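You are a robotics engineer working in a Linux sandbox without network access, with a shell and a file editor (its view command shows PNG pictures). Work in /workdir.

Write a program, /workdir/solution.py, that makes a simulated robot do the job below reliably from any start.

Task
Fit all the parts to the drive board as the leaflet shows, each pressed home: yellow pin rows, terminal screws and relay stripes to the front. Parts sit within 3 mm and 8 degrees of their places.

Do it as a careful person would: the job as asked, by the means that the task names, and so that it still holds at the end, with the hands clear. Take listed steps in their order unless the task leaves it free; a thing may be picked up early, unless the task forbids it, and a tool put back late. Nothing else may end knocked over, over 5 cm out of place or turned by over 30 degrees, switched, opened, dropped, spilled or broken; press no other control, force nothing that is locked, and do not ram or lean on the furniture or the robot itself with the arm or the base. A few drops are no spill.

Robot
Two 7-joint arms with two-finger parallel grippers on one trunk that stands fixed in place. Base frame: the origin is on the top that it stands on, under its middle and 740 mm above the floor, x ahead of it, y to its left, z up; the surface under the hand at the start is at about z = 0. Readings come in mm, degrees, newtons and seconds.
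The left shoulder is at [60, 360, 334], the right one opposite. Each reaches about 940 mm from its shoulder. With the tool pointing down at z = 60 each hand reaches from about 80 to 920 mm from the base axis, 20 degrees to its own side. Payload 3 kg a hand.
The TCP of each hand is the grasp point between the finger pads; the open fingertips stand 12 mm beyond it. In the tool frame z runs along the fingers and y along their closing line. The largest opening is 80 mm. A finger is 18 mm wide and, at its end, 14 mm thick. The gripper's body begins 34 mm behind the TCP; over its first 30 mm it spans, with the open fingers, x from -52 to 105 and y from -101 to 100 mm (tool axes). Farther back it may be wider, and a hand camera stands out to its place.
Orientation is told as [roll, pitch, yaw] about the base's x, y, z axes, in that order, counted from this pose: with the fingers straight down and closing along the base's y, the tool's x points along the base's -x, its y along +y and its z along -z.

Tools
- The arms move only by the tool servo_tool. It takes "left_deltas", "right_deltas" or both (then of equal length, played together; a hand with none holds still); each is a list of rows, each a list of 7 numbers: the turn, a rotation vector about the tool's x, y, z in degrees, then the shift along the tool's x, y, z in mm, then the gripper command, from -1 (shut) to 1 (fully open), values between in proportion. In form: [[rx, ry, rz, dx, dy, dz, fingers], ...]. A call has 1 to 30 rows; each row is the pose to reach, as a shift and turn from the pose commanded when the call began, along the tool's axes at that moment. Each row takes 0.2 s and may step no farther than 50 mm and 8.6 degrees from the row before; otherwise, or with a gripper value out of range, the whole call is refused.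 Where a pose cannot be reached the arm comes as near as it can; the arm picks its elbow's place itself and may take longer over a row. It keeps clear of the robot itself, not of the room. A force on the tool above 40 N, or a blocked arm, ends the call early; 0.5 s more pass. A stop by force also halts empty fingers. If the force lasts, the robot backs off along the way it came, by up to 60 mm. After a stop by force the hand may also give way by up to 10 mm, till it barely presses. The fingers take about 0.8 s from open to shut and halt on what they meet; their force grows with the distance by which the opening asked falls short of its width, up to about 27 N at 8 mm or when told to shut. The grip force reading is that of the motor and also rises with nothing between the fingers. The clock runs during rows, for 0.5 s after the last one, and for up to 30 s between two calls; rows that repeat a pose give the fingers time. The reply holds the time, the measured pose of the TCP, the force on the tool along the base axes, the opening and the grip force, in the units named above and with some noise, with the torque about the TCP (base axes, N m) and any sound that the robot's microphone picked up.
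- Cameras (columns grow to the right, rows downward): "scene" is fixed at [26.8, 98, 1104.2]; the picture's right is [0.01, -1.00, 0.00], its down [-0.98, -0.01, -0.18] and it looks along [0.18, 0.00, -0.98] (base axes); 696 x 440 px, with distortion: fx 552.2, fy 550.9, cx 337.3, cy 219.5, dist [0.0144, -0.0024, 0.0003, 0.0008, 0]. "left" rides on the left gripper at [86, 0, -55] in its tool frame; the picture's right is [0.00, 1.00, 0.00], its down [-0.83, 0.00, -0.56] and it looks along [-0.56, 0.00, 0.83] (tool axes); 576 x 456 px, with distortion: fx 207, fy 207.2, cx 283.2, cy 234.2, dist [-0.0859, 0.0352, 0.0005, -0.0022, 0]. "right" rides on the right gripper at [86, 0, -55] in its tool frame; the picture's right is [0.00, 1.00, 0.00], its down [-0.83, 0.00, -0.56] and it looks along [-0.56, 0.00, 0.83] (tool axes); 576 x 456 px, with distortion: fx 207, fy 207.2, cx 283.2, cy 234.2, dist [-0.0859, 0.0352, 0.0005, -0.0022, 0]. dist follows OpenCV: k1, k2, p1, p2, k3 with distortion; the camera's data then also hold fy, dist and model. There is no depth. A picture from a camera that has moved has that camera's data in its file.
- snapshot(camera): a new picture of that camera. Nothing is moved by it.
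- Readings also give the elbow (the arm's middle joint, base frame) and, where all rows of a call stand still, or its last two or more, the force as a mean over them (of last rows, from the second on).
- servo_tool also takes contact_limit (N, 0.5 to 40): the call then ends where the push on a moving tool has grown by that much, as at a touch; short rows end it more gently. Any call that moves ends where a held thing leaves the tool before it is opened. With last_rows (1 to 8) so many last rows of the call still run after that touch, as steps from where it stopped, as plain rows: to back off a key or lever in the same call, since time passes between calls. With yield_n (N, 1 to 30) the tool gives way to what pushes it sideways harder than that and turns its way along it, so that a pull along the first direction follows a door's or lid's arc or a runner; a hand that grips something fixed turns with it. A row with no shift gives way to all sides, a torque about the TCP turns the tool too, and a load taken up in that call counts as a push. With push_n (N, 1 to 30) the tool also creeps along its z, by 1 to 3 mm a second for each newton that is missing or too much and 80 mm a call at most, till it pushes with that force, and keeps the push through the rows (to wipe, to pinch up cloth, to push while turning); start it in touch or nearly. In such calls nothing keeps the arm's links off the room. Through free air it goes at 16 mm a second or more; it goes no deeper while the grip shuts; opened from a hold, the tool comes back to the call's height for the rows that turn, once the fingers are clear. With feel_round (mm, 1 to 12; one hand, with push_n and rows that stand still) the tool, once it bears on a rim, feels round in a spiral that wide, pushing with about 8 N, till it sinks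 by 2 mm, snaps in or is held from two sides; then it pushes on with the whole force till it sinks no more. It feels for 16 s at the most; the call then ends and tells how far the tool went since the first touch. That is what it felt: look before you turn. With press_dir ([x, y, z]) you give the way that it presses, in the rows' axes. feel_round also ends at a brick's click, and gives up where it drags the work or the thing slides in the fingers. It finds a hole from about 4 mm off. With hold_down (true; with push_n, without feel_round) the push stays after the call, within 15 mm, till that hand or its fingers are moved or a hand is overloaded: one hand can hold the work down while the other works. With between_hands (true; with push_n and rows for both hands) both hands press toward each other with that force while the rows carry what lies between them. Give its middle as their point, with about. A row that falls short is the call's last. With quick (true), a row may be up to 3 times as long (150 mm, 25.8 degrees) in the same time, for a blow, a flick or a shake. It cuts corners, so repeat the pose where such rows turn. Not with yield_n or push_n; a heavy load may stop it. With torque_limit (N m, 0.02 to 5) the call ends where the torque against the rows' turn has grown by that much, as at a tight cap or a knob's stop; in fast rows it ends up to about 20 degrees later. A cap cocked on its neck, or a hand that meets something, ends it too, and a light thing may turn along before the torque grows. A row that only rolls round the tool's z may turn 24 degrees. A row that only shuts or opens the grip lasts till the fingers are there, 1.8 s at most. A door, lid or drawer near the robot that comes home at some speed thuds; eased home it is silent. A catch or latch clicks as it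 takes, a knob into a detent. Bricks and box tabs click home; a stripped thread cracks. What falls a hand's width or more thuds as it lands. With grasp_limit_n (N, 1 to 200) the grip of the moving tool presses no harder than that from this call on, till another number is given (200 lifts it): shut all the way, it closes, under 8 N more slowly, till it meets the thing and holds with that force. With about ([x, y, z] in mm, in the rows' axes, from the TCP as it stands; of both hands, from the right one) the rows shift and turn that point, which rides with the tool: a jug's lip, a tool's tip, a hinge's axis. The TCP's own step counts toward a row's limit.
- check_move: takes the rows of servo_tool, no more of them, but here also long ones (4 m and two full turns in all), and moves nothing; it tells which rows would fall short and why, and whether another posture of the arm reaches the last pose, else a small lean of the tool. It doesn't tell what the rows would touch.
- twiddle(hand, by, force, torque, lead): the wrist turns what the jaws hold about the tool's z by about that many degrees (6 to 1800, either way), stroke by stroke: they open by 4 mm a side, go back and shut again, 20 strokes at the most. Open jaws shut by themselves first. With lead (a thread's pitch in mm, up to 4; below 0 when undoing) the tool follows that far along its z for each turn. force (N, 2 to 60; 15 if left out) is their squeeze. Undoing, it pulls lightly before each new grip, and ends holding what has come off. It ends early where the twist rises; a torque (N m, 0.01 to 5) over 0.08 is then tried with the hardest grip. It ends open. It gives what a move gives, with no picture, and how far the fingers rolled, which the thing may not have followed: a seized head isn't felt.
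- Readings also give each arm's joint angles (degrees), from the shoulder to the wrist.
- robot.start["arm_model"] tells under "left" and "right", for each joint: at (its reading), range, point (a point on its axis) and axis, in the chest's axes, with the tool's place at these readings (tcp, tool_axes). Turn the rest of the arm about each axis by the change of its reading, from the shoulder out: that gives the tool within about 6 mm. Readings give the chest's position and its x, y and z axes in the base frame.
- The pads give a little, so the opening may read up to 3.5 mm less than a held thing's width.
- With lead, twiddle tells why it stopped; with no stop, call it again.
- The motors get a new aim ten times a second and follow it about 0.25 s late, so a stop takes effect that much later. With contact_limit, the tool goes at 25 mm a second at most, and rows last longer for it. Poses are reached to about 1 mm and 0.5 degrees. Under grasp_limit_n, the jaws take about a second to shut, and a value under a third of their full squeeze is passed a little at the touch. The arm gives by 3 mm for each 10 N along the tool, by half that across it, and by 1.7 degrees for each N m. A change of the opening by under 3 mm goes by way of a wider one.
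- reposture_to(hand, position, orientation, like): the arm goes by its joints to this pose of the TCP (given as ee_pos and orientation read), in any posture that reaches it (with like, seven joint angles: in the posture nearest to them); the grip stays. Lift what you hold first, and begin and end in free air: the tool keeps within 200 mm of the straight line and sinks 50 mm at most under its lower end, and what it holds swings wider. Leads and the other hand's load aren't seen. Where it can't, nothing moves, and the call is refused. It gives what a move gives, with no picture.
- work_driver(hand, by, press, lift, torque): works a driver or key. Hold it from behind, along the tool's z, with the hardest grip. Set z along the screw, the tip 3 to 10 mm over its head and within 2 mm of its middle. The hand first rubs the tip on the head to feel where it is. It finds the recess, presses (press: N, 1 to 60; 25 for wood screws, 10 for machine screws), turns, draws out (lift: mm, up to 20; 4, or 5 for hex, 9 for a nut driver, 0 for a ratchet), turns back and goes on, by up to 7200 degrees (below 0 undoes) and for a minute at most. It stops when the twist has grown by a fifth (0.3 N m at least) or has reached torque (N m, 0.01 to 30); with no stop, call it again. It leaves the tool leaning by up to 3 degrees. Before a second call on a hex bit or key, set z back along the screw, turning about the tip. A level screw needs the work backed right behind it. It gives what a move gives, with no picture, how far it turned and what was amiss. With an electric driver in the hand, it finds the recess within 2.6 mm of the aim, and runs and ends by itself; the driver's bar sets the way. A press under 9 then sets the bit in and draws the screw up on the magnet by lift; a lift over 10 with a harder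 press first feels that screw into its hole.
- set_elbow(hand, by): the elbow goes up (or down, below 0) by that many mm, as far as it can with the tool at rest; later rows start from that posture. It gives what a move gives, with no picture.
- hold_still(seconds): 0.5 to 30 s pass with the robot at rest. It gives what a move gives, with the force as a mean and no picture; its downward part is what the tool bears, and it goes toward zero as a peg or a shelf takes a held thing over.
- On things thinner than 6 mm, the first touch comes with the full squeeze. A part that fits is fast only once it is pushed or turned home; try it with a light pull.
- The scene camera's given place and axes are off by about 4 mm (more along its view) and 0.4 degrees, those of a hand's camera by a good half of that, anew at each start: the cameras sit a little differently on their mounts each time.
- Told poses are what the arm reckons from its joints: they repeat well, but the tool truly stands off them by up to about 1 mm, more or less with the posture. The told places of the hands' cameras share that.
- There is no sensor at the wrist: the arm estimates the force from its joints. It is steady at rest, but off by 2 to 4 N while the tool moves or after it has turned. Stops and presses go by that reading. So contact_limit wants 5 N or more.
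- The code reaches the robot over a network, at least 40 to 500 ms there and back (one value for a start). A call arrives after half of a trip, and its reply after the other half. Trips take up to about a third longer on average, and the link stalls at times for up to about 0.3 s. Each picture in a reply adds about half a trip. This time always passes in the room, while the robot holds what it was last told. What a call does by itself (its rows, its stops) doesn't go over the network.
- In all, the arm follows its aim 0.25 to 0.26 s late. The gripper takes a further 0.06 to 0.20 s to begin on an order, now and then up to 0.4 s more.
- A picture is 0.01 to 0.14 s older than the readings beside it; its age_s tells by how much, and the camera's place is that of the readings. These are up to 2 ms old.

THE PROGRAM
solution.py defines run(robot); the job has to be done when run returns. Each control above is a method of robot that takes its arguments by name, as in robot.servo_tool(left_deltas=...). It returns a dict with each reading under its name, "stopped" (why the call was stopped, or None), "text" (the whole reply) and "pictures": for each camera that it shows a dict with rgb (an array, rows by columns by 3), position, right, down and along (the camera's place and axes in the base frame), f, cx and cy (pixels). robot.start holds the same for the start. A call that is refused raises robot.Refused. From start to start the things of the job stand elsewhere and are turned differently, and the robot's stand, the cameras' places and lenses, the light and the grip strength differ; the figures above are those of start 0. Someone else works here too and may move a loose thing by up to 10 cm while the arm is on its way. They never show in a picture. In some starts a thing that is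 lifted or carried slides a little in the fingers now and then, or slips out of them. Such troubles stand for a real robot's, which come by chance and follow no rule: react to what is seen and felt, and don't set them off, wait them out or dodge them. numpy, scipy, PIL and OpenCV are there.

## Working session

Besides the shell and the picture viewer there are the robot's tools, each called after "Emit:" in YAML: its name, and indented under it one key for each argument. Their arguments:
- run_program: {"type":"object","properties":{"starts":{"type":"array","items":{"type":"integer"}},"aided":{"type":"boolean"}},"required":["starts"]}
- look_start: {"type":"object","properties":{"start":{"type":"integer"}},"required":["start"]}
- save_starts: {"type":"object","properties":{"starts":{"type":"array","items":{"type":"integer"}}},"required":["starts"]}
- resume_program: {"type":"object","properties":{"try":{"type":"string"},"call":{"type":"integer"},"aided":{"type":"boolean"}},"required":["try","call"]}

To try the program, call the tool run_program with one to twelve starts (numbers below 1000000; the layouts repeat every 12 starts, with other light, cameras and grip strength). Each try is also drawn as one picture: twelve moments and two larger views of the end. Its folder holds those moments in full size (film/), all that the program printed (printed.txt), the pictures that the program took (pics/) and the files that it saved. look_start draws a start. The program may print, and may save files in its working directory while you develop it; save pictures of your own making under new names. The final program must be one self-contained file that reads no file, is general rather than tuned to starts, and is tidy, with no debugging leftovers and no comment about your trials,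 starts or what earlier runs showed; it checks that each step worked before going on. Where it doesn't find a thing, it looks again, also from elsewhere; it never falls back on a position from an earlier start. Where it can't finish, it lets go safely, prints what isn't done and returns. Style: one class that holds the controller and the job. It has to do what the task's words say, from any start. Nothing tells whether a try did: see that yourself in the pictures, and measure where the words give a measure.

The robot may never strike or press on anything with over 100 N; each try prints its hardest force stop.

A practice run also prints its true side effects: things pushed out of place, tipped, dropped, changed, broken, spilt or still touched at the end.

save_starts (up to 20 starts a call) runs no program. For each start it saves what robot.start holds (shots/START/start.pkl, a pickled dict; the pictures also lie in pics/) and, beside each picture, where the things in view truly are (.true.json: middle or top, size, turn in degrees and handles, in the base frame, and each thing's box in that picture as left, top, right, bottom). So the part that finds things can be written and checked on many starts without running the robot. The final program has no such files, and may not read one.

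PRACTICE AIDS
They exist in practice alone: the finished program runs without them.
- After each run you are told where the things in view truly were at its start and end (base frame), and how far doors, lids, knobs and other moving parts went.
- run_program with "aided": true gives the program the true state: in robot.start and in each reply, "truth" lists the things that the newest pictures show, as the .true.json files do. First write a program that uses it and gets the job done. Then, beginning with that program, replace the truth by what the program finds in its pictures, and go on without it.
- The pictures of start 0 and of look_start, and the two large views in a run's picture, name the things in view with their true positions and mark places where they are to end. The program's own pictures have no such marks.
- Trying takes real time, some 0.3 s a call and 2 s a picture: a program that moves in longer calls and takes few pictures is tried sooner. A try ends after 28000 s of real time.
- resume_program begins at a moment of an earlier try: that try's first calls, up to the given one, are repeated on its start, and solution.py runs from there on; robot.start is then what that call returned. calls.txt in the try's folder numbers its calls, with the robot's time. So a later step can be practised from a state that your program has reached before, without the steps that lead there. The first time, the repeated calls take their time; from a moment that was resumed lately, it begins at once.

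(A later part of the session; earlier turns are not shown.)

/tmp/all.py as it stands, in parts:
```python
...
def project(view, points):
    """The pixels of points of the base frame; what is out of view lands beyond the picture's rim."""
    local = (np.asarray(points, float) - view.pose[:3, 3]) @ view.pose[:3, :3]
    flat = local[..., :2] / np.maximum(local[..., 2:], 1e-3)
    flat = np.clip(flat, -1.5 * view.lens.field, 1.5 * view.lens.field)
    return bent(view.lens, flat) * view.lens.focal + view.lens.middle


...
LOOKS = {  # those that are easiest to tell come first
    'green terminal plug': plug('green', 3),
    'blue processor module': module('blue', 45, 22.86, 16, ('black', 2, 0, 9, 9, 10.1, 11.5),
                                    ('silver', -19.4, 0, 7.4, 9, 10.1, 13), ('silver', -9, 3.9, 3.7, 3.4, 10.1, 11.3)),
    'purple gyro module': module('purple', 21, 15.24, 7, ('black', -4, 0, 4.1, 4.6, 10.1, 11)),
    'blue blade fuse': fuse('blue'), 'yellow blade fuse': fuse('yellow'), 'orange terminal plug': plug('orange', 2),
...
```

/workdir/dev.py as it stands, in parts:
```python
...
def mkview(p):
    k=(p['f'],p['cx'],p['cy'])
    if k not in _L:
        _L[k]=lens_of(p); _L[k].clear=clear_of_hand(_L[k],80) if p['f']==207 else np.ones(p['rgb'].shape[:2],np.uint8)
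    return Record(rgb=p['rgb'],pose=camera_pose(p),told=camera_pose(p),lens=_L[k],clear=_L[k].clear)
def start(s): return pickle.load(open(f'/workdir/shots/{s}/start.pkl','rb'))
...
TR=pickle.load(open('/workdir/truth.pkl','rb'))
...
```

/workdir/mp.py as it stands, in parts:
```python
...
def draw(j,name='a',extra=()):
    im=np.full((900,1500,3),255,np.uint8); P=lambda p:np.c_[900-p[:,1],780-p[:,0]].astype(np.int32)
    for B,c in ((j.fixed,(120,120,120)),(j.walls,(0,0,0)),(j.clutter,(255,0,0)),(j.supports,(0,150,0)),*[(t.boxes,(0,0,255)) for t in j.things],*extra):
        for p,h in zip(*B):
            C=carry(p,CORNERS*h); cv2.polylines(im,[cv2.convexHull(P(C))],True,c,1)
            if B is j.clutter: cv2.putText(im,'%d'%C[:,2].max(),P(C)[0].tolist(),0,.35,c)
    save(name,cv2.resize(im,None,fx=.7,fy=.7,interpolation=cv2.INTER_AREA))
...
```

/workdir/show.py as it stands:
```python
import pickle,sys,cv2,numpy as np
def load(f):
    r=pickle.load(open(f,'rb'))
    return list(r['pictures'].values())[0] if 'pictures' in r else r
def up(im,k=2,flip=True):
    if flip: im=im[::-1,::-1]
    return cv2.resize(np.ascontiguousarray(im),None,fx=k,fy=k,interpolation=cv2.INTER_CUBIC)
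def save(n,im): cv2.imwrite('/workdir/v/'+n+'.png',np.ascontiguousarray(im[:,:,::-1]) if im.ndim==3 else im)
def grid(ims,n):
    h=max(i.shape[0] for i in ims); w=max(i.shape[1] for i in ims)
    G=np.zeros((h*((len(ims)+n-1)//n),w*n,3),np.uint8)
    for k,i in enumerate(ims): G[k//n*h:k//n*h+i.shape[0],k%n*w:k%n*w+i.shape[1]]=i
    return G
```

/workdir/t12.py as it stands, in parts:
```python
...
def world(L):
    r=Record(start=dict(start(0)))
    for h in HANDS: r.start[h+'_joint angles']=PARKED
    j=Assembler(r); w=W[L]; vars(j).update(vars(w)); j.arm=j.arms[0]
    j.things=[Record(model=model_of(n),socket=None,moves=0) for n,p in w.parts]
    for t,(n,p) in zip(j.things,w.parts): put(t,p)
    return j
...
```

```bash
cd /workdir; cat src/k_handle.py; cat devwrap.py; cat sb.sh lt.py
```

```text
    # ------------------------------------------------------------ handling

    def force(self):
        return np.array(self.reading[self.arm.name + '_force'], float)

    def lower(self, goal):
        """Brings the tool gently to a pose, or till it touches something; tells how far short it is."""
        back = unit(self.arm.aim[:3, 3] - goal[:3, 3])
        self.slide(*[shift(back * left) @ goal for left in (8, 5.5, 3.5, 2, 1, 0)], step=5, rest=1, contact_limit=9)
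        return (self.tool() - goal)[:3, 3] @ back

    def snapped(self):
        return self.last_sound.endswith('snap')

    def push(self, depth):
        """Pushes down by small steps till a part snaps home, the tool has sunk by a depth, or it is stuck.

        A part that has snapped is pressed right down. Then the tool eases off; tells how low it came.
        """
        idle, load, heights = self.force(), np.zeros(3), 2 * [self.tool()[2, 3]]
        give = GIVE * (1 + self.arm.aim[2, 2] ** 2)
        while not self.snapped() and heights[0] - heights[-1] < depth and len(heights) < 25:
            step = shift(*GIVE * load[:2] / 2, -give * np.clip(13 - load[2], 5, 10))
            stopped = self.slide(step @ self.arm.aim, step=.8, rest=2, contact_limit=20)
            load = self.force() - idle
            heights.append(self.tool()[2, 3])
            if stopped or load[2] > (18 if heights[-3] - heights[-1] < .8 else 26):
                break
        if self.snapped():
            self.slide(shift(0, 0, -give * max(19 - load[2], 4)) @ self.arm.aim, step=.3, rest=2, contact_limit=20)
            load = self.force() - idle
        lowest = self.tool()
        self.slide(shift(0, 0, give * max(load[2] - 1, 0)) @ self.arm.aim, step=2)
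        return lowest

    def grip(self, opening):
        self.arm.opening = float(opening)
        self.slide()

    def seen_again(self, view, model, pose, doubt, axes=np.eye(4)):
        """The fit of a part that one view shows near a pose, close to the fingers."""
        middle, fingers = carry(pose, model.middle), placed(self.tool(), finger_boxes(round(self.width() + .5)))
        view = Record(**{**vars(view), 'clear': np.ones_like(view.clear)})
        patches = [patch_of(view, middle, model.radius + 8, joined(self.ground(middle), fingers))]
        return judged(model, aligned(model, pose, patches, COARSE + FINE, doubt, axes), patches)

    def way_off_board(self, thing):
        """The shift that draws a part clear of the board's edge, if it hangs on it or lies under it."""
        corners = carry(inverse(self.board) @ thing.pose, thing.model.corners).reshape(-1, 3)
        middle = carry(inverse(self.board), thing.middle)[:2]
        axis = (np.abs(middle) - BOARD_HALF).argmax()
        overlap = (BOARD_HALF - np.abs(corners[corners[:, 2] < -3, :2])).min(1).max(initial=-np.inf)
        return self.board[:3, axis] * np.sign(middle[axis]) * (overlap + 4 if overlap > -1 else 0)

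    def pick(self, thing, move):
        model, grasps = thing.model, move.start.grasps
        hover, tool = approach(move.start, move.index)
        self.use(move.arm)
        self.arm.opening = float(move.start.openings[move.index])
        self.go(hover, tool)
        fit = self.seen_again(self.snapshot(), model, thing.pose, (.01, .01, 5, 2, 2, .01))
        if difference(fit.pose, thing.pose)[0] > 3 or fit.edges + fit.colour < .5:
            raise Setback(f'the {model.name} has moved')
        if self.lower(tool) < 2.5:
            self.grip(0)
            if -3.5 < self.width() - grasps.width[move.index] < 1.5 and self.width() > 1.5:
                off = inverse(tool) @ self.tool()
                gripped = tool @ nudge(np.r_[rotation_vector(off), off[:3, 3]] * (0, 1, 0, 1, 0, 1))
                self.arm.held = Record(thing=thing, model=model, move=move, pose=inverse(gripped) @ move.start.pose)
                thing.boxes, self.last_sound = NO_BOXES, ''
                aside = self.way_off_board(thing)
                if aside.any():
                    hover = shift(aside) @ hover
                    self.slide(shift(aside) @ self.arm.aim, step=1)
            else:
                self.grip(move.start.openings[move.index])
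        self.slide(hover, step=6)
        if not self.arm.held:
            raise Setback(f'the fingers missed the {model.name}')

    def check_hold(self, view):
        """Sees how the held part sits in the fingers; tells how far it has slid and turned."""
        held, tool = self.arm.held, self.tool()
        if self.width() < 1.5:
            raise Setback(f'the {held.model.name} has left the fingers')
        sight = unit((carry(held.pose, held.model.middle) - CAMERA[:3, 3]) * (1, 0, 1))
        fit = self.seen_again(view, held.model, tool @ held.pose, (.3, 3, .3, 3, .3, .1), tool @ leaning(Z, sight))
        before, held.pose = held.pose, inverse(tool) @ fit.pose
        return difference(*[pose @ shift(held.model.middle) for pose in (before, held.pose)])

    def board_offset(self, view):
        """How far the board's print is off its place in a view."""
        normal, pull = np.eye(3) / 4, np.zeros(3)
        for spot, ray in find_labels(view, self.board, 3):
            ray = unit(view.pose[:3, :3] @ ray)
            across = np.eye(3) - np.outer(ray, ray)
            miss = across @ (view.pose[:3, 3] - carry(self.board, spot))
            normal, pull = normal + across / (1 + miss @ miss), pull + miss / (1 + miss @ miss)
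        return np.linalg.solve(normal, pull)

    def let_go(self, site):
        held, self.arm.held = self.arm.held, None
        self.note(held.thing, site.pose if self.snapped() else self.tool() @ held.pose)
        self.grip(site.openings[held.move.index])
        held.thing.snapped = self.snapped()
        hover, tool = approach(site, held.move.index)
        self.slide(hover @ inverse(tool) @ self.arm.aim, step=8)

    def set_down(self, site):
        held = self.arm.held
        hover, tool = approach(site, held.move.index)
        self.go(hover, tool)
        self.check_hold(self.snapshot())
        sunk = site.corners[:, 2].min() - carry(tool @ held.pose, held.model.corners)[..., 2].min()
        self.lower(shift(0, 0, sunk - .3) @ tool)
        self.let_go(site)

    def insert(self, site, socket):
        """Feels the held part into its socket."""
        held = self.arm.held
        self.go(*approach(site, held.move.index))
        view = self.snapshot()
        self.check_hold(view)
        home = shift(self.board_offset(view)) @ site.pose
        across = unit(self.arm.aim[:3, 1] * (1, 1, 0))
        for offset in SEARCH:
            over = shift(offset[0] * np.cross(across, Z) + offset[1] * across + (socket.depth + 1.5) * Z)
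            over = over @ home @ inverse(held.pose)
            self.slide(shift(0, 0, 2) @ over, step=6, contact_limit=12)
            self.arm.aim = self.tool()
            self.slide(over, rest=3)
            lowest = self.push(socket.depth + 4)
            if not self.snapped():
                self.check_hold(self.snapshot())
            if self.snapped() or (lowest @ held.pose - home)[2, 3] < socket.depth - 2.2:
                return self.let_go(site)
            self.slide(shift(0, 0, 4) @ self.arm.aim, step=2)
        raise Setback(f'the {held.model.name} does not go into its socket')

    def press(self, thing, socket):
        """Presses a part home with the shut fingertips, and feels how high it stands."""
        model, home = thing.model, self.home(socket)
        top = model.high[(np.maximum(model.low, -model.high)[:, :2] < 6).all(1), 2].max()
        tools = np.array([home @ shift(0, 0, top + FINGER_END) @ turn(Z, yaw) @ DOWN for yaw in range(0, 360, 30)])
        gaps = tool_gap(tools, hand_boxes(0), self.obstacles(thing), 3)
        _, _, arm, tool = min((self.effort(arm, tool) + 60 * (arm is not self.arm) - 40 * gap, number, arm, tool)
                              for number, (arm, (tool, gap)) in enumerate(itertools.product(self.arms, zip(tools, gaps))))
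        self.use(arm)
        arm.opening, self.last_sound = 0., ''
        self.go(shift(0, 0, HOVER) @ tool, tool)
        self.lower(shift(0, 0, max((thing.pose - home)[2, 3], 0) + 2) @ tool)
        proud = (self.push(socket.depth + 5) - tool)[2, 3]
        thing.snapped = self.snapped() or proud < (1.2 if thing.snapped else .5)
        self.note(thing, home if thing.snapped else thing.pose)
        self.slide(shift(0, 0, HOVER) @ tool, step=10)
        if not thing.snapped:
            raise Setback(f'the {model.name} does not go home')

    # ------------------------------------------------------------ the job

    def sits_in(self, thing, socket, height=None):
        """Whether a part stands the right way round in a socket, no higher over its home than a height."""
        home = self.home(socket)
        x, y, z = carry(inverse(home), thing.middle) - thing.model.middle
        return np.hypot(x, y) < 2.5 and z < (height or socket.depth - 1) and turned_by(thing.model, thing.pose, home) < 10

    def advance(self, thing, socket):
        """Takes a part one step toward its home in a socket; tells whether it is seen to be there."""
        if not thing.examined:
            self.examine(thing)
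        if thing.snapped and self.sits_in(thing, socket, 2):
            return True
        for other in self.things:
            if not other.examined and np.linalg.norm(other.middle - thing.middle) < 35 + other.model.radius:
                with contextlib.suppress(Setback):
                    self.examine(other)
        if self.sits_in(thing, socket) and thing.presses < 2:
            thing.presses += 1
            self.press(thing, socket)
        else:
            move = self.plan(thing, socket)
            self.pick(thing, move)
            thing.moves, thing.presses = thing.moves + 1, 0
            if move.goal.in_socket:
                self.insert(move.goal, socket)
            else:
                self.set_down(move.goal)
        return False

    def recover(self):
        """After a setback, puts back what the hand holds, or notes that it is gone."""
        arm = self.arm
        for _ in range(3):
            with contextlib.suppress(Setback):
                if arm.held:
                    self.slide(rest=3)
                    if self.width() > 1.5:
                        self.set_down(arm.held.move.start)
                    else:
                        self.forget(arm.held.thing, arm.aim[:3, 3])
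                        arm.held = None

    def fill(self, socket):
        """Fits a part to a socket; tells whether that worked."""
        for _ in range(10):
            thing = None
            try:
                thing = min(self.loose(socket), key=lambda thing: 100 * (thing.setbacks - thing.moves)
                            + np.linalg.norm(thing.middle - self.home(socket)[:3, 3]))
                if self.advance(thing, socket):
                    self.note(thing, self.home(socket), examined=True)
                    return True
            except Setback:
                if not thing:
                    break
                thing.setbacks, thing.examined = thing.setbacks + 1, False
                self.recover()
                if thing.setbacks % 3 == 0 and not self.sits_in(thing, socket):
                    self.doubt(thing)
        return False

    def work(self):
        self.survey()
        empty = SOCKETS
        for _ in range(2):
            empty = [socket for socket in empty if not self.fill(socket)]
        self.park()
        for socket in empty:
            print(f'Not done: a {socket.name} is not fitted.')


# ======================= development wrapper =======================
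import time, pickle, copy
np.set_printoptions(suppress=True, precision=1, linewidth=200, legacy='1.25')
LOG = open('log.txt', 'w')
def log(*a): print(*a, file=LOG, flush=True)
def show(T): return '%s %s' % (T[:3, 3].round(1), Rotation.from_matrix(T[:3, :3]).as_euler('xyz', degrees=True).round(1))
class Spy:
    def __init__(self, robot):
        self.robot, self.start, self.Refused, self.n, self.tape = robot, robot.start, robot.Refused, 0, open('tape.pk', 'wb')
        self.t0 = time.time(); self.truth = robot.start.get('truth'); self.keep('start', {}, robot.start)
    def keep(self, name, kw, r):
        if isinstance(r, dict): r = {**r, 'pictures': {c: {k: v for k, v in p.items() if k != 'rgb'} for c, p in r.get('pictures', {}).items()}}
        pickle.dump((self.n, name, kw, r), self.tape); self.tape.flush()
    def __getattr__(self, name):
        def call(**kw):
            self.n += 1
            try: r = getattr(self.robot, name)(**kw)
            except self.Refused as e:
                log('  #%d' % self.n, name, 'REFUSED', {k: np.round(v) if k != 'hand' and 'deltas' not in k else '' for k, v in kw.items()}, e); self.keep(name, kw, str(e)); raise
            self.keep(name, kw, r)
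            if r.get('truth'): self.truth = r['truth']
            if 'time' in r:
                h = kw.get('hand') or ('left' if 'left_deltas' in kw else 'right')
                extra = {k: v for k, v in r.items() if not k.startswith(('left', 'right', 'chest', 'stop', 'hardest', 'head')) and k not in ('text', 'time', 'truth', 'pictures')}
                dq = ''
                if 'like' in kw: dq = np.abs(np.array(r[h + '_joint angles']) - kw['like']).max().round()
                elif name == 'servo_tool':
                    a = self.job; q = followed(h, a.joints()[None], np.array([a.arm.aim @ nudge(np.array(row)) for row in kw[h + '_deltas']]))[0][0, -1]
                    dq = np.abs(q - r[h + '_joint angles']).max().round()
                log('  #%d' % self.n, name[:5], h[0], len(kw.get(h + '_deltas', '')), r[h + '_ee_pos'], r[h + '_orientation'], [round(x) for x in r[h + '_joint angles']], 'dq', dq, 'F', r[h + '_force'], 'w', r[h + '_grip_width'], r[h + '_grasp_force'], r['stopped'] or '', 't', r['time'], int(time.time() - self.t0), int(time.process_time()), extra or '')
            return r
        return call
def slim(x):
    if isinstance(x, Record) and hasattr(x, 'rgb') and hasattr(x, 'number'): return dict(view=x.number, hand=x.hand, pose=x.pose, told=x.told, clear=cv2.imencode('.png', x.clear)[1])
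    if isinstance(x, Record) and hasattr(x, 'spots'): return dict(model=x.name)
    if isinstance(x, Record): return Record(**{k: slim(v) for k, v in vars(x).items() if k not in ('lens', 'patches')})
    if isinstance(x, (list, tuple)): return type(x)(slim(v) for v in x)
    return x
class Dev(Assembler):
    def __init__(self, robot):
        super().__init__(Spy(robot)); self.robot.job = self; self.events = open('events.pk', 'wb')
    def snapshot(self, picture=None):
        v = super().snapshot(picture); v.number = self.robot.n if picture is None else 0
        return v
    def event(self, kind, **kw):
        pickle.dump(slim(Record(kind=kind, n=self.robot.n, walls=self.walls, clutter=self.clutter, supports=self.supports, board=self.board, things=self.things, **kw)), self.events); self.events.flush()
_init = Setback.__init__
def _logged(self, *a): log('SETBACK', *a); _init(self, *a)
Setback.__init__ = _logged
# setbacks per start of a run: sh sb.sh 019
for d in runs/$1_start*; do b=${d#runs/}; echo "== $b $(grep '  #' $d/log.txt | tail -1 | sed 's/.* t / t /') pushes $(grep -c '^PUSHED' $d/log.txt) plans $(grep -c '^PLAN' $d/log.txt)"; python3 lt.py $b | grep "SETBACK\|PRESS\|UNFILLED\|NUDGE\|Error" | sed 's/SETBACK //; s/stopped in row.*hand): //; s/; the commanded.*//' | cut -c1-120 | uniq -c -f1 | sed 's/^ *//' | head -${2:-16}; done
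# text-only log: lt.py DIR [from to]
import sys,re
d=sys.argv[1]; a,b=(int(sys.argv[2]),int(sys.argv[3])) if len(sys.argv)>2 else (0,1e9); n=0; prev=None; c=0
for l in open('/workdir/runs/%s/log.txt'%d):
    m=re.match(r'  #(\d+)',l)
    if m: n=int(m[1]); continue
    if not a<=n<=b or l.startswith(('STOCK','PUSH ','OFFSET','CAL')) or (l.startswith('LOWERED') and float(l.split()[1])<1): continue
    l=re.sub(r' +',' ',l.replace(', ',' ').replace('.0 ',' ').replace('.0]',']').replace('[ ','[')).strip()[:150]
    if l==prev: continue
    print(n,l); prev=l
```

```bash
cd /workdir; cat t12.py t13.py t21.py mp.py; cat dev.py; cat ed.py
```

```text
from dev import *
from multiprocessing import Pool
W=pickle.load(open('worlds.pkl','rb'))
W[3].parts.append(('purple gyro module',shift(315,333,11)@turn(Z,55)@turn(X,180)))
def world(L):
    r=Record(start=dict(start(0)))
    for h in HANDS: r.start[h+'_joint angles']=PARKED
    j=Assembler(r); w=W[L]; vars(j).update(vars(w)); j.arm=j.arms[0]
    j.things=[Record(model=model_of(n),socket=None,moves=0) for n,p in w.parts]
    for t,(n,p) in zip(j.things,w.parts): put(t,p)
    return j
def put(t,p): t.pose=p; t.boxes=placed(p,t.model.boxes); t.middle=carry(p,t.model.middle); t.examined=True
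def tilt(T): return np.degrees(np.arccos(min(1,-T[2,2])))*np.sign(T[2,0])
def desc(p):
    g=p.start.grasps; i=p.index; G=g.poses[i]
    return '%s %s c%.1f w%.1f [%.0f %.1f s%.0f]>[%.0f %.1f s%.0f]'%(p.arm.name[0],'xyz'[np.abs(G[:3,1]).argmax()],p.cost,g.weakness[i],*[x for s in (p.start,p.goal) for x in (tilt(s.pose@G),s.costs[i],s.strains[p.arm.name,g.way[i]])])+(' skew%d'%p.start.skew if p.start.skew else '')+('' if p.goal.in_socket else ' @%s t%.0f'%(p.goal.pose[:3,3].round().astype(int),yt(p.goal.pose)[1]))
def job(L):
    j=world(L); out=[]; T=time.time()
    for s in SOCKETS:
        t=next(t for t in j.things if t.model.name==s.name and not t.socket); o='L%d %s %s t%.0f'%(L,s.name[:10],t.middle.round().astype(int),yt(t.pose)[1]); t0=time.time(); c=0
        for k in range(4):
            try: p=j.plan(t,s)
            except Setback as e: o+=' FAIL'; c=99; break
            o+=' | '+desc(p); put(t,p.goal.pose); t.moves+=1; j.arm=p.arm; c+=p.cost
            if p.goal.in_socket: break
        put(t,j.home(s)); t.socket=s
        if c>float(sys.argv[1]): out.append(o+' %.0fs'%(time.time()-t0))
    print('\n'.join(out),'total %.0f'%(time.time()-T),flush=True)
if __name__=='__main__': Pool(2).map(job,eval(sys.argv[2]),1)
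from t12 import *
def why(L,xy,show=12):
    j=world(L); t=min(j.things,key=lambda t:np.hypot(*(t.middle[:2]-xy)))
    for s in SOCKETS:
        if s.name==t.model.name: break
        u=next(u for u in j.things if u.model.name==s.name and not u.socket); put(u,j.home(s)); u.socket=s
    S=site_of(t.model,t.pose,j.obstacles(t)); g=S.grasps; idx=np.flatnonzero(np.isfinite(S.costs)); t0=time.time()
    for k in range(0,len(idx),500): check_room(S,idx[k:k+500])
    ok=np.flatnonzero(np.isfinite(S.costs)); ok=ok[np.argsort((S.costs+g.weakness)[ok])]; ok=ok[np.sort(np.unique(g.way[ok],return_index=True)[1])]
    print('L',L,t.model.name,t.middle,yt(t.pose),len(idx),'ways',len(ok),time.time()-t0); rows=[]
    for i in ok:
        T=approach(S,i)[1]; o=[]
        for a in j.arms:
            q=postures(a.name,T)
            if len(q):
                e=np.minimum(j.slack(a,q),joint_room(q).min(1)); k=e.argmax(); tl,c=arm_shape(a.name,q[k]); o.append((a.name[0],e[k].round(),'own',own_gap(tl,c)[0].round(),'jr',joint_room(q[k]).min().round(),j.arm_cost(S,a,i)))
        rows.append((-max([x[1] for x in o],default=-99),'xyz'[np.abs(g.poses[i][:3,1]).argmax()],tilt(T).round(),g.weakness[i].round(1),S.costs[i].round(1),o))
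    for r in sorted(rows)[:show]: print('  ',*r[1:])
if __name__=='__main__':
  for a in eval(sys.argv[1]): why(*a)
# kinematic run of the whole job on stored worlds: t21.py "range(12)" [seed]
from t12 import *
import dev
class Mock:
    class Refused(Exception): pass
    def __init__(s):
        s.start=dict(start(0)); s.r=dict(s.start); s.q={h:PARKED.copy() for h in HANDS}; s.r['stopped']=None; s.n=0; s.re=0; s.worst=99
        for h in HANDS: s.r[h+'_grip_width']=0; s.upd(h)
        s.start.update({k:v for k,v in s.r.items() if k!='pictures'})
    def upd(s,h):
        s.n+=1; T=arm_shape(h,s.q[h])[0][0]; s.r=dict(s.r,pictures={}); s.r[h+'_joint angles']=s.q[h].tolist(); s.r[h+'_ee_pos']=T[:3,3].round(1).tolist(); s.r[h+'_orientation']=Rotation.from_matrix((T@DOWN)[:3,:3]).as_euler('xyz',degrees=True).round(1).tolist(); return s.r
    def servo_tool(s,**kw):
        h='left' if 'left_deltas' in kw else 'right'; rows=np.array(kw[h+'_deltas']); T=s.job.arm.aim
        tr=followed(h,s.q[h][None],np.array([T@nudge(r) for r in rows]))[0][0]; s.worst=min(s.worst,s.job.slack(s.job.arm,tr).min())
        s.q[h]=tr[-1]; s.r[h+'_grip_width']=max((rows[-1,6]+1)*40,s.job.w); return s.upd(h)
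    def reposture_to(s,hand,like,**kw): s.q[hand]=np.array(like); s.job.arm.held and OUT.append('!swung'); s.re+=1; return s.upd(hand)
OUT=[]
_i=Setback.__init__
def _l(self,*a): OUT.append('!%s(%s)'%(a[0][-24:],'<'.join(f.name for f in __import__('traceback').extract_stack()[-4:-2][::-1]))); _i(self,*a)
Setback.__init__=_l
class Sim(Assembler):
    w=0; failed=()
    def snapshot(s): s.robot.n+=1; return Record(pose=s.tool()@CAMERA)
    def examine(s,t):
        V=[]; m=carry(t.true,t.model.middle)
        for _ in range(3): V.append(s.look_at(np.r_[m[:2],max(m[2],ground_under(m,s.ground(m))+4,4)],85,V,subject=t,arms=s.arms))
        s.note(t,t.true,True)
    def seen_again(s,v,m,p,*a): return Record(pose=p,edges=2,colour=1)
    def board_offset(s,v): return np.zeros(3)
    def take_stock(s,v): pass
    def survey(s): pass
    def doubt(s,t): raise StopIteration
    def plan(s,t,k):
        p=s.move=super().plan(t,k); OUT.append('| '+desc(p)); s.cost+=p.cost; return p
    def grip(s,o): s.w=0 if o else float(s.move.start.grasps.width[s.move.index]); super().grip(o)
    def push(s,d): s.slide(shift(0,0,2.5-d)@s.arm.aim); s.robot.n+=6; s.last_sound='snap'; return s.tool()
    def let_go(s,site):
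        t=s.arm.held.thing; m=t.model; P=site.pose
        if not site.in_socket and site is not s.move.start:
            up=max(landings_of(m.name),key=lambda l:l[0]@P[2,:3])[1]; Q=about(carry(P,m.middle),leaning(P[:3,:3]@up,Z))@P
            P=shift(0,0,carry(P,m.corners)[...,2].min()-carry(Q,m.corners)[...,2].min())@Q
        t.true=P; super().let_go(site)
    def fill(s,k):
        OUT.clear(); s.cost=0; n=s.robot.n; t0=time.time(); at={id(t):t.middle for t in s.things}
        if id(k) in s.failed: return False
        try: r=super().fill(k)
        except StopIteration: r=False; s.failed+=(id(k),)
        t=min((t for t in s.things if t.model.name==k.name),key=lambda t:np.linalg.norm(t.middle-s.home(k)[:3,3]) if r else -t.setbacks)
        if not r or s.cost>25 or any(o[0]=='!' for o in OUT): s.out.append('L%d %s %s %s %dc %.0fs '%(s.L,k.name[:10],at[id(t)].round().astype(int),'' if r else 'FAIL',s.robot.n-n,time.time()-t0)+' '.join(dict.fromkeys(OUT))[:420])
        return r
def sim(L,seed=0):
    j=Sim(Mock()); j.robot.job=j; w=W[L]; vars(j).update(vars(w)); j.arm=j.arms[0]; j.L=L; j.out=[]; j.random=np.random.default_rng(seed)
    j.things=[Record(model=model_of(n),snapped=False,merit=9,moves=0,presses=0,setbacks=0,true=p) for n,p in w.parts]
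    for t in j.things: j.note(t,t.true)
    return j
def job(L):
    T=time.time(); j=sim(L,int((sys.argv+[0])[2])); j.work()
    print('\n'.join(j.out+['L%d calls %d repost %d slack %.0f time %.0f'%(L,j.robot.n,j.robot.re,j.robot.worst,time.time()-T)]),flush=True)
if __name__=='__main__': Pool(2).map(job,eval(sys.argv[1]),1)
# map of a run's room at call n: mp.py DIR n
from dev import *
from t17 import state
def draw(j,name='a',extra=()):
    im=np.full((900,1500,3),255,np.uint8); P=lambda p:np.c_[900-p[:,1],780-p[:,0]].astype(np.int32)
    for B,c in ((j.fixed,(120,120,120)),(j.walls,(0,0,0)),(j.clutter,(255,0,0)),(j.supports,(0,150,0)),*[(t.boxes,(0,0,255)) for t in j.things],*extra):
        for p,h in zip(*B):
            C=carry(p,CORNERS*h); cv2.polylines(im,[cv2.convexHull(P(C))],True,c,1)
            if B is j.clutter: cv2.putText(im,'%d'%C[:,2].max(),P(C)[0].tolist(),0,.35,c)
    save(name,cv2.resize(im,None,fx=.7,fy=.7,interpolation=cv2.INTER_AREA))
if __name__=='__main__': draw(state('/workdir/runs/'+sys.argv[1],int(sys.argv[2])))
import os; os.environ["OMP_NUM_THREADS"]=os.environ["OPENBLAS_NUM_THREADS"]="1"
import glob,pickle,time,sys,json,os
_s=''.join(open(_f).read() for _f in sorted(glob.glob('/workdir/src/*.py'))); open('/tmp/all.py','w').write(_s); exec(compile(_s,'/tmp/all.py','exec'))
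from show import *
np.set_printoptions(suppress=True,precision=2,linewidth=200,legacy="1.25")
_L={}
def mkview(p):
    k=(p['f'],p['cx'],p['cy'])
    if k not in _L:
        _L[k]=lens_of(p); _L[k].clear=clear_of_hand(_L[k],80) if p['f']==207 else np.ones(p['rgb'].shape[:2],np.uint8)
    return Record(rgb=p['rgb'],pose=camera_pose(p),told=camera_pose(p),lens=_L[k],clear=_L[k].clear)
def start(s): return pickle.load(open(f'/workdir/shots/{s}/start.pkl','rb'))
def closeup(v,c,half=20,n=256,up=Z):
    "virtual pinhole view aimed at c"
    c=np.array(c,float); d=unit(c-v.pose[:3,3]); r=unit(np.cross(d,up)); u=np.cross(d,r)
    g=np.linspace(-half,half,n)
    return cv2.remap(v.rgb,project(v,c+g[None,:,None]*r+g[:,None,None]*u).astype(np.float32),None,cv2.INTER_CUBIC)
def loadv(f):
    r=pickle.load(open(f,'rb')); cam=list(r['pictures'])[0]; v=mkview(r['pictures'][cam]); v.r=r; v.hand=cam; v.name=os.path.basename(f)[:-4]
    if cam!='scene':
        v.clear=clearc(round(r['last'][cam+'_grip_width']))
        v.tool=shift(np.array(r['last'][cam+'_ee_pos'])); v.tool[:3,:3]=Rotation.from_euler('xyz',r['last'][cam+'_orientation'],degrees=True).as_matrix(); v.tool=v.tool@DOWN
    return v
def views(pat): return [loadv(f) for f in sorted(glob.glob(pat+'.pkl'))]
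def calviews(pat,sub):
    V=views(pat+sub); c=pickle.load(open(pat+'.cal','rb'))
    for v in V: v.pose=c['poses'].get(v.name,shift(-c['b'])@v.pose@c['mount'])
    return V
def ortho(V,o,ex,ey,u0,u1,v0,v1,S,tick=5,gamma=.6,fingers=True):
    us=np.arange(u0,u1,S); vs=np.arange(v1,v0,-S)
    P=np.array(o)+us[None,:,None]*np.array(ex)+vs[:,None,None]*np.array(ey)
    acc=0;W=1e-9
    for v in V:
        px=project(v,P); res=np.minimum(np.linalg.norm(np.gradient(px,axis=0),axis=-1),np.linalg.norm(np.gradient(px,axis=1),axis=-1))/S
        w=(inside(v,px,2)&~(fingers&(px[...,1]>285)&(abs(px[...,0]-283)>70))&(px[...,1]<405))*res**3
        acc=acc+cv2.remap(v.rgb,px.astype(np.float32),None,cv2.INTER_CUBIC)*w[...,None]; W=W+w[...,None]
    im=(255*(acc/W/255)**gamma).astype(np.uint8)
    for u in np.arange(np.ceil(u0/tick)*tick,u1,tick):
        x=int(round((u-u0)/S)); big=abs(u/tick)%(4 if tick==5 else 5)<.01; im[:10 if big else 5,x:x+1]=(255,255,0); im[-5:,x:x+1]=(255,255,0)
        if big: cv2.putText(im,'%g'%u,(x-8,22),0,.4,(255,255,0)); im[::8,x:x+1]=(255,0,255)
    for w in np.arange(np.ceil(v0/tick)*tick,v1,tick):
        y=int(round((v1-w)/S)); big=abs(w/tick)%(4 if tick==5 else 5)<.01; im[y:y+1,:10 if big else 5]=(255,255,0); im[y:y+1,-5:]=(255,255,0)
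        if big: cv2.putText(im,'%g'%w,(12,y+4),0,.4,(255,255,0)); im[y:y+1,::8]=(255,0,255)
    return im
def sheet(name,items,n=300,cols=6):
    ims=[]
    for pat,sub,half in items:
        for v in calviews('runs/008_start'+pat,sub):
            im=closeup(v,v.r['thing']['centre'],half,n).astype(float); im=(255*np.clip(im/np.percentile(im,99.5),0,1)**.7).astype(np.uint8); cv2.putText(im,v.name[-8:],(2,14),0,.5,(255,255,0)); ims.append(im)
    save(name,grid(ims,cols))
def overlay(model,pose,patch,k=3,n=None):
    im=patch.rgb.astype(float); im=(255*np.clip(im/max(np.percentile(im,99.5),1),0,1)**.7).astype(np.uint8); im=cv2.resize(im,None,fx=k,fy=k,interpolation=cv2.INTER_CUBIC)
    N=len(im); p=Record(pose=patch.pose,half=(N-1)/2,focal=patch.focal*k); r,c=(np.indices((N,N))-p.half)/p.focal; p.rays=np.array([c,r,1+0*r],np.float32)
    f=cast(p,pose,model.low,model.high,cv2.resize(patch.depth,(N,N),interpolation=cv2.INTER_NEAREST)+np.float32(1.5))
    e=(f!=np.roll(f,1,0))|(f!=np.roll(f,1,1)); im[e]=im[e]*.4+np.array([0,153,153]); 
    return cv2.resize(im,(n,n),interpolation=cv2.INTER_AREA) if n else im
SETS=[('12/right',4),('12/right',8),('12/right',9),('12/right',11),('12/right',12),('12/right',0),('3/left',1),('3/left',2),('3/right',5),('3/right',14),('6/left',1),('6/left',0)]
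def yt(P): return np.degrees([np.arctan2(P[1,0],P[0,0]),np.arccos(np.clip(P[2,2],-1,1))])
@functools.cache
def clearc(w): return clear_of_hand([l for k,l in _L.items() if k[0]==207][0],w)
def stack(V,P):
    I=[];M=[]
    for v in V:
        px=project(v,P); I.append(sample(v.rgb,px)); M.append(in_sight(v,px))
    return np.array(I),np.array(M)

WALL=[550,550,550,550,800,650,750,700,750,650,650,650]
def loadall(f):
    out=[]; f=open(f,'rb')
    while True:
        try: out.append(pickle.load(f))
        except Exception: return out
def events(d,kind=None):
    "events of a run folder, views restored"
    st=pickle.load(open(d+'/tape.pk','rb'))[3]
    lens={h:lens_of(dict(st['pictures'][h],rgb=np.zeros((456,576,3)))) for h in HANDS}
    files=picfiles(d)
    def fat(x):
        if isinstance(x,dict) and 'view' in x: return Record(number=x['view'],hand=x['hand'],pose=x['pose'],told=x['told'],clear=cv2.imdecode(x['clear'],0),lens=lens[x['hand']],rgb=np.ascontiguousarray(cv2.imread(files.get(x['view'],d+'/pics/000_%s.png'%x['hand']))[...,::-1]))
        if isinstance(x,dict) and 'model' in x: return model_of(x['model'])
        if isinstance(x,Record): return Record(**{k:fat(v) for k,v in vars(x).items()})
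        if isinstance(x,(list,tuple)): return type(x)(fat(v) for v in x)
        return x
    return [fat(e) for e in loadall(d+'/events.pk') if kind is None or e.kind==kind]
def wire(v,B,k=2,im=None,col=(255,0,255)):
    if im is None: im=cv2.resize((255*(v.rgb/255)**.6).astype(np.uint8),None,fx=k,fy=k,interpolation=cv2.INTER_CUBIC)
    for P,h in zip(*B):
        C=carry(P,CORNERS*h)
        for i in range(8):
            for j in range(i):
                if abs(CORNERS[i]-CORNERS[j]).sum()==2:
                    px=project(v,np.linspace(C[i],C[j],int(np.linalg.norm(C[i]-C[j])/1.5)+12)); px=((px[inside(v,px)]+.5)*k).astype(int); im[px[:,1],px[:,0]]=col
    return im
def rundirs(n): return sorted(glob.glob('/workdir/runs/%03d_start*'%n),key=lambda d:int(d.split('start')[-1])%12)
def startno(d): return int(d.split('start')[-1])
def picfiles(d):
    F=sorted(glob.glob(d+'/pics/*.png'),key=lambda f:int(os.path.basename(f).split('_')[0])); N=[n for n,name,kw,r in loadall(d+'/tape.pk') if name=='snapshot']
    return dict(zip(N,F[len(F)-len(N):]))
TR=pickle.load(open('/workdir/truth.pkl','rb'))
def topx(P): return np.stack([(1000-P[...,1])/4,(920-P[...,0])/4],-1)
def drawb(im,B,col=None):
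    for P,h in zip(*B):
        top=P[2,3]+h[2]; c=col or tuple(int(x) for x in cv2.applyColorMap(np.uint8([[min(255,top*.85)]]),cv2.COLORMAP_JET)[0,0,::-1])
        cv2.polylines(im,[cv2.convexHull(topx(carry(P,CORNERS*h)).round().astype(np.int32))],True,c)
def toolof(r,h):
    T=shift(np.array(r[h+'_ee_pos'])); T[:3,:3]=Rotation.from_euler('xyz',r[h+'_orientation'],degrees=True).as_matrix(); return T@DOWN
def fatten(d):
    "function restoring the views of one raw event"
    st=pickle.load(open(d+'/tape.pk','rb'))[3]; lens={h:lens_of(dict(st['pictures'][h],rgb=np.zeros((456,576,3)))) for h in HANDS}; files=picfiles(d)
    def fat(x):
        if isinstance(x,dict) and 'view' in x: return Record(number=x['view'],hand=x['hand'],pose=x['pose'],told=x['told'],clear=cv2.imdecode(x['clear'],0),lens=lens[x['hand']],rgb=np.ascontiguousarray(cv2.imread(files.get(x['view'],d+'/pics/000_%s.png'%x['hand']))[...,::-1]))
        if isinstance(x,dict) and 'model' in x: return model_of(x['model'])
        if isinstance(x,Record): return Record(**{k:fat(v) for k,v in vars(x).items()})
        if isinstance(x,(list,tuple)): return type(x)(fat(v) for v in x)
        return x
    return fat
def raw(d,kind): return [e for e in loadall(d+'/events.pk') if e.kind==kind]
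def groundof(e,p): return within_reach(joined(e.walls,e.supports,FIXED_PARTS),p,60)
import sys
def rep(f,a,b,n=1):
    s=open('/workdir/'+f).read()
    assert s.count(a)>=1 and (n==0 or s.count(a)==n),(f,a[:60],s.count(a))
    open('/workdir/'+f,'w').write(s.replace(a,b))
def swap(f,start,end,new):
    "replace from start up to (not including) end"
    s=open('/workdir/'+f).read(); i=s.index(start); j=s.index(end,i+1) if end else len(s)
    open('/workdir/'+f,'w').write(s[:i]+new+s[j:])
```

```bash
cd /workdir; ls shots/2 shots/2/pics; cat > a.py <<'E'
from dev import *
ims=[]
for L,xy in ((2,(412,191)),(4,(160,161)),(7,(449,-76)),(8,(382,742))):
    p=start(L)['pictures']['scene']; v=mkview(p); im=p['rgb'].copy(); px=project(v,np.array([*xy,5.])); cv2.circle(im,tuple(int(x) for x in px),14,(255,0,255),1); cv2.putText(im,'L%d'%L,(5,20),0,.7,(255,0,255),2); ims.append(im)
save('a',grid(ims,2))
E
python3 a.py
```

```text
shots/2:
pics
start.pkl

shots/2/pics:
000_left.json
000_left.png
000_left.true.json
000_right.json
000_right.png
000_right.true.json
000_scene.json
000_scene.png
000_scene.true.json
```

View /workdir/v/a.png

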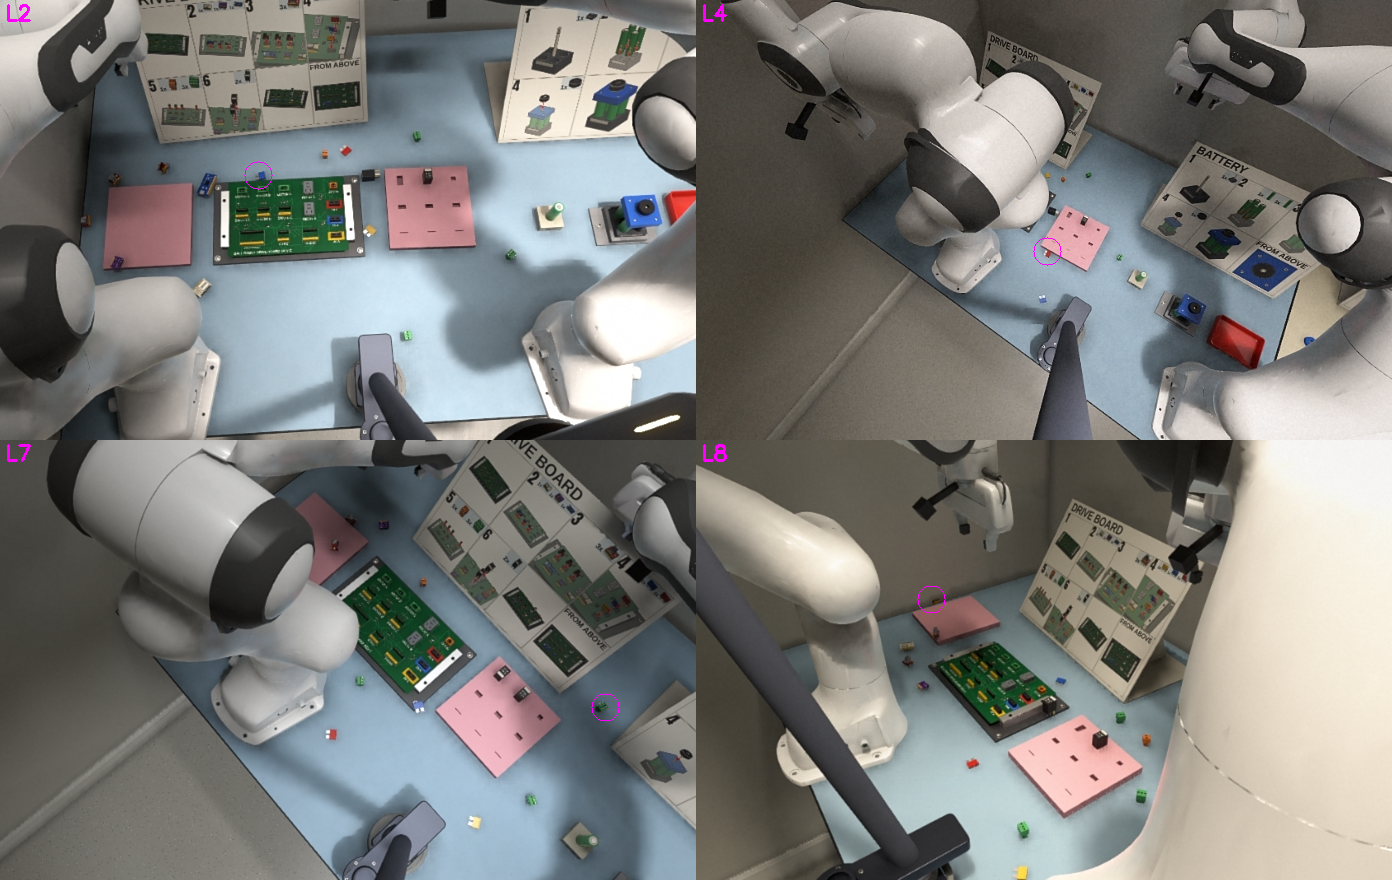

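```bash
cd /workdir; timeout 550 python3 t13.py "[(7,(449,-76),6),(4,(160,161),6),(2,(412,191),6),(6,(411,336),6),(8,(382,742),6)]"; cat > a.py <<'E'
from t12 import *
from mp import draw
draw(world(7),'a'); draw(world(4),'b')
for L in (2,4,6,7,8):
    print(L,[(t['name'][:10],np.round(t['centre']).astype(int).tolist(),t['yaw'],t['tilt']) for t in TR[L] if t['name'] in LOOKS])
E
python3 a.py
```

```text
L 7 green terminal plug [449.   -76.    10.05] [166.   0.] 19818 ways 0 2.161356210708618
L 4 red blade fuse [160.45 161.03   2.13] [-171.3    86.27] 1044 ways 0 0.042851924896240234
L 2 blue blade fuse [411.94 190.86   5.77] [-170.04   91.56] 2545 ways 3 0.2726247310638428
   z 14.0 5.3 0.5 [('l', 29.0, 'own', 130.0, 'jr', 34.0, 0.0), ('r', 29.0, 'own', 139.0, 'jr', 38.0, 0.0)]
   z 24.0 5.3 0.6 [('l', 2.0, 'own', 139.0, 'jr', 34.0, 2.3627574136834397), ('r', 2.0, 'own', 129.0, 'jr', 9.0, 2.521470145881137)]
   z 29.0 5.3 1.9 [('l', -19.0, 'own', 140.0, 'jr', 37.0, inf), ('r', -19.0, 'own', 133.0, 'jr', 3.0, inf)]
L 6 yellow blade fuse [410.51 336.21   6.12] [-9.83 91.88] 2443 ways 6 0.2489001750946045
   z 16.0 5.3 0.5 [('l', 30.0, 'own', 102.0, 'jr', 30.0, 0.0)]
   z -16.0 5.3 2.8 [('l', 28.0, 'own', 110.0, 'jr', 28.0, 0.0)]
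   z 11.0 5.1 0.6 [('l', 27.0, 'own', 106.0, 'jr', 27.0, 0.0)]
   z -11.0 5.1 1.0 [('l', 26.0, 'own', 96.0, 'jr', 26.0, 0.0)]
   z 26.0 5.3 0.6 [('l', 16.0, 'own', 133.0, 'jr', 30.0, 0.0)]
   z 31.0 5.3 0.8 [('l', -5.0, 'own', 130.0, 'jr', 16.0, inf)]
L 8 red driver module [381.8  741.57  -1.14] [-178.72  164.13] 12649 ways 0 0.6001882553100586
2 [('blue proce', [398, 294, 10], -22.0, 15), ('purple gyr', [246, 453, 19], 159.0, 0), ('white radi', [193, 300, 6], 138.0, 0), ('red driver', [440, 379, 8], 133.0, 123), ('green term', [478, -123, 10], 10.0, 0), ('red driver', [421, 474, 11], -36.0, 0), ('green term', [221, -270, 10], -49.0, 0), ('red driver', [336, 522, 11], 9.0, 0), ('green term', [83, -65, 10], 7.0, 0), ('orange ter', [449, 62, 10], -92.0, 0), ('black rela', [398, -25, 12], 1.0, 90), ('black rela', [382, -132, 23], 89.0, 0), ('red blade ', [461, 21, 2], -50.0, 87), ('blue blade', [412, 191, 6], 10.0, 90), ('yellow bla', [287, -14, 2], 40.0, 87)]
4 [('blue proce', [189, 699, 21], 167.0, 0), ('purple gyr', [127, 614, 5], -168.0, 0), ('white radi', [385, 678, 6], -174.0, 0), ('red driver', [378, 545, 11], 135.0, 0), ('green term', [271, -31, 10], 5.0, 0), ('red driver', [150, 448, 11], -93.0, 0), ('green term', [403, 409, 10], 36.0, 0), ('red driver', [125, 544, 11], 39.0, 0), ('green term', [479, 195, 10], 144.0, 0), ('orange ter', [415, 259, 10], 45.0, 0), ('black rela', [291, 221, 12], -169.0, 90), ('black rela', [311, 119, 23], 93.0, 0), ('red blade ', [160, 161, 2], 9.0, 87), ('blue blade', [36, 98, 2], -45.0, 87), ('yellow bla', [406, 314, 2], -134.0, 87)]
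6 [('blue proce', [443, 633, 7], -4.0, 0), ('purple gyr', [305, 584, 19], 21.0, 0), ('white radi', [208, 608, 6], -63.0, 180), ('red driver', [205, 564, 11], 68.0, 0), ('green term', [401, 217, 16], -173.0, 0), ('red driver', [241, 737, 4], -180.0, 71), ('green term', [460, 248, 10], -111.0, 0), ('red driver', [395, 469, 17], -99.0, 0), ('green term', [87, 225, 10], 123.0, 0), ('orange ter', [417, 182, 10], 74.0, 0), ('black rela', [346, 94, 23], -91.0, 0), ('black rela', [346, 42, 23], 89.0, 0), ('red blade ', [383, 115, 2], 81.0, 87), ('blue blade', [456, 148, 2], -160.0, 87), ('yellow bla', [411, 337, 6], 171.0, 90)]
7 [('purple gyr', [410, 472, 5], 142.0, 0), ('red driver', [366, 526, 11], 97.0, 0), ('green term', [449, -76, 10], 166.0, 0), ('red driver', [297, 498, 25], -137.0, 0), ('green term', [149, 256, 10], -135.0, 0), ('green term', [228, -105, 10], -116.0, 0), ('orange ter', [379, 324, 10], -49.0, 0), ('black rela', [353, 90, 23], -92.0, 0), ('black rela', [351, 39, 23], 88.0, 0), ('red blade ', [42, 218, 2], 44.0, 87), ('blue blade', [198, 148, 8], 151.0, 87), ('yellow bla', [128, -65, 2], 31.0, 87), ('white radi', [185, 658, 6], -88.0, 0), ('red driver', [229, 593, 25], -38.0, 0), ('blue proce', [84, 582, 7], 104.0, 0)]
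8 [('purple gyr', [197, 419, 5], -83.0, 0), ('white radi', [229, 575, 6], -16.0, 0), ('red driver', [382, 741, -2], 180.0, 170), ('green term', [358, -43, 10], 130.0, 0), ('red driver', [205, 515, 11], 106.0, 0), ('green term', [457, 113, 10], 156.0, 0), ('red driver', [297, 564, 25], -117.0, 0), ('green term', [171, 9, 10], 81.0, 0), ('orange ter', [454, 43, 10], 52.0, 0), ('black rela', [358, 201, 24], 96.0, 0), ('black rela', [376, 78, 23], 90.0, 0), ('red blade ', [178, 179, 2], -4.0, 87), ('blue blade', [438, 275, 2], 120.0, 87), ('yellow bla', [133, -41, 2], 50.0, 87), ('blue proce', [147, 647, 7], 129.0, 0)]
```

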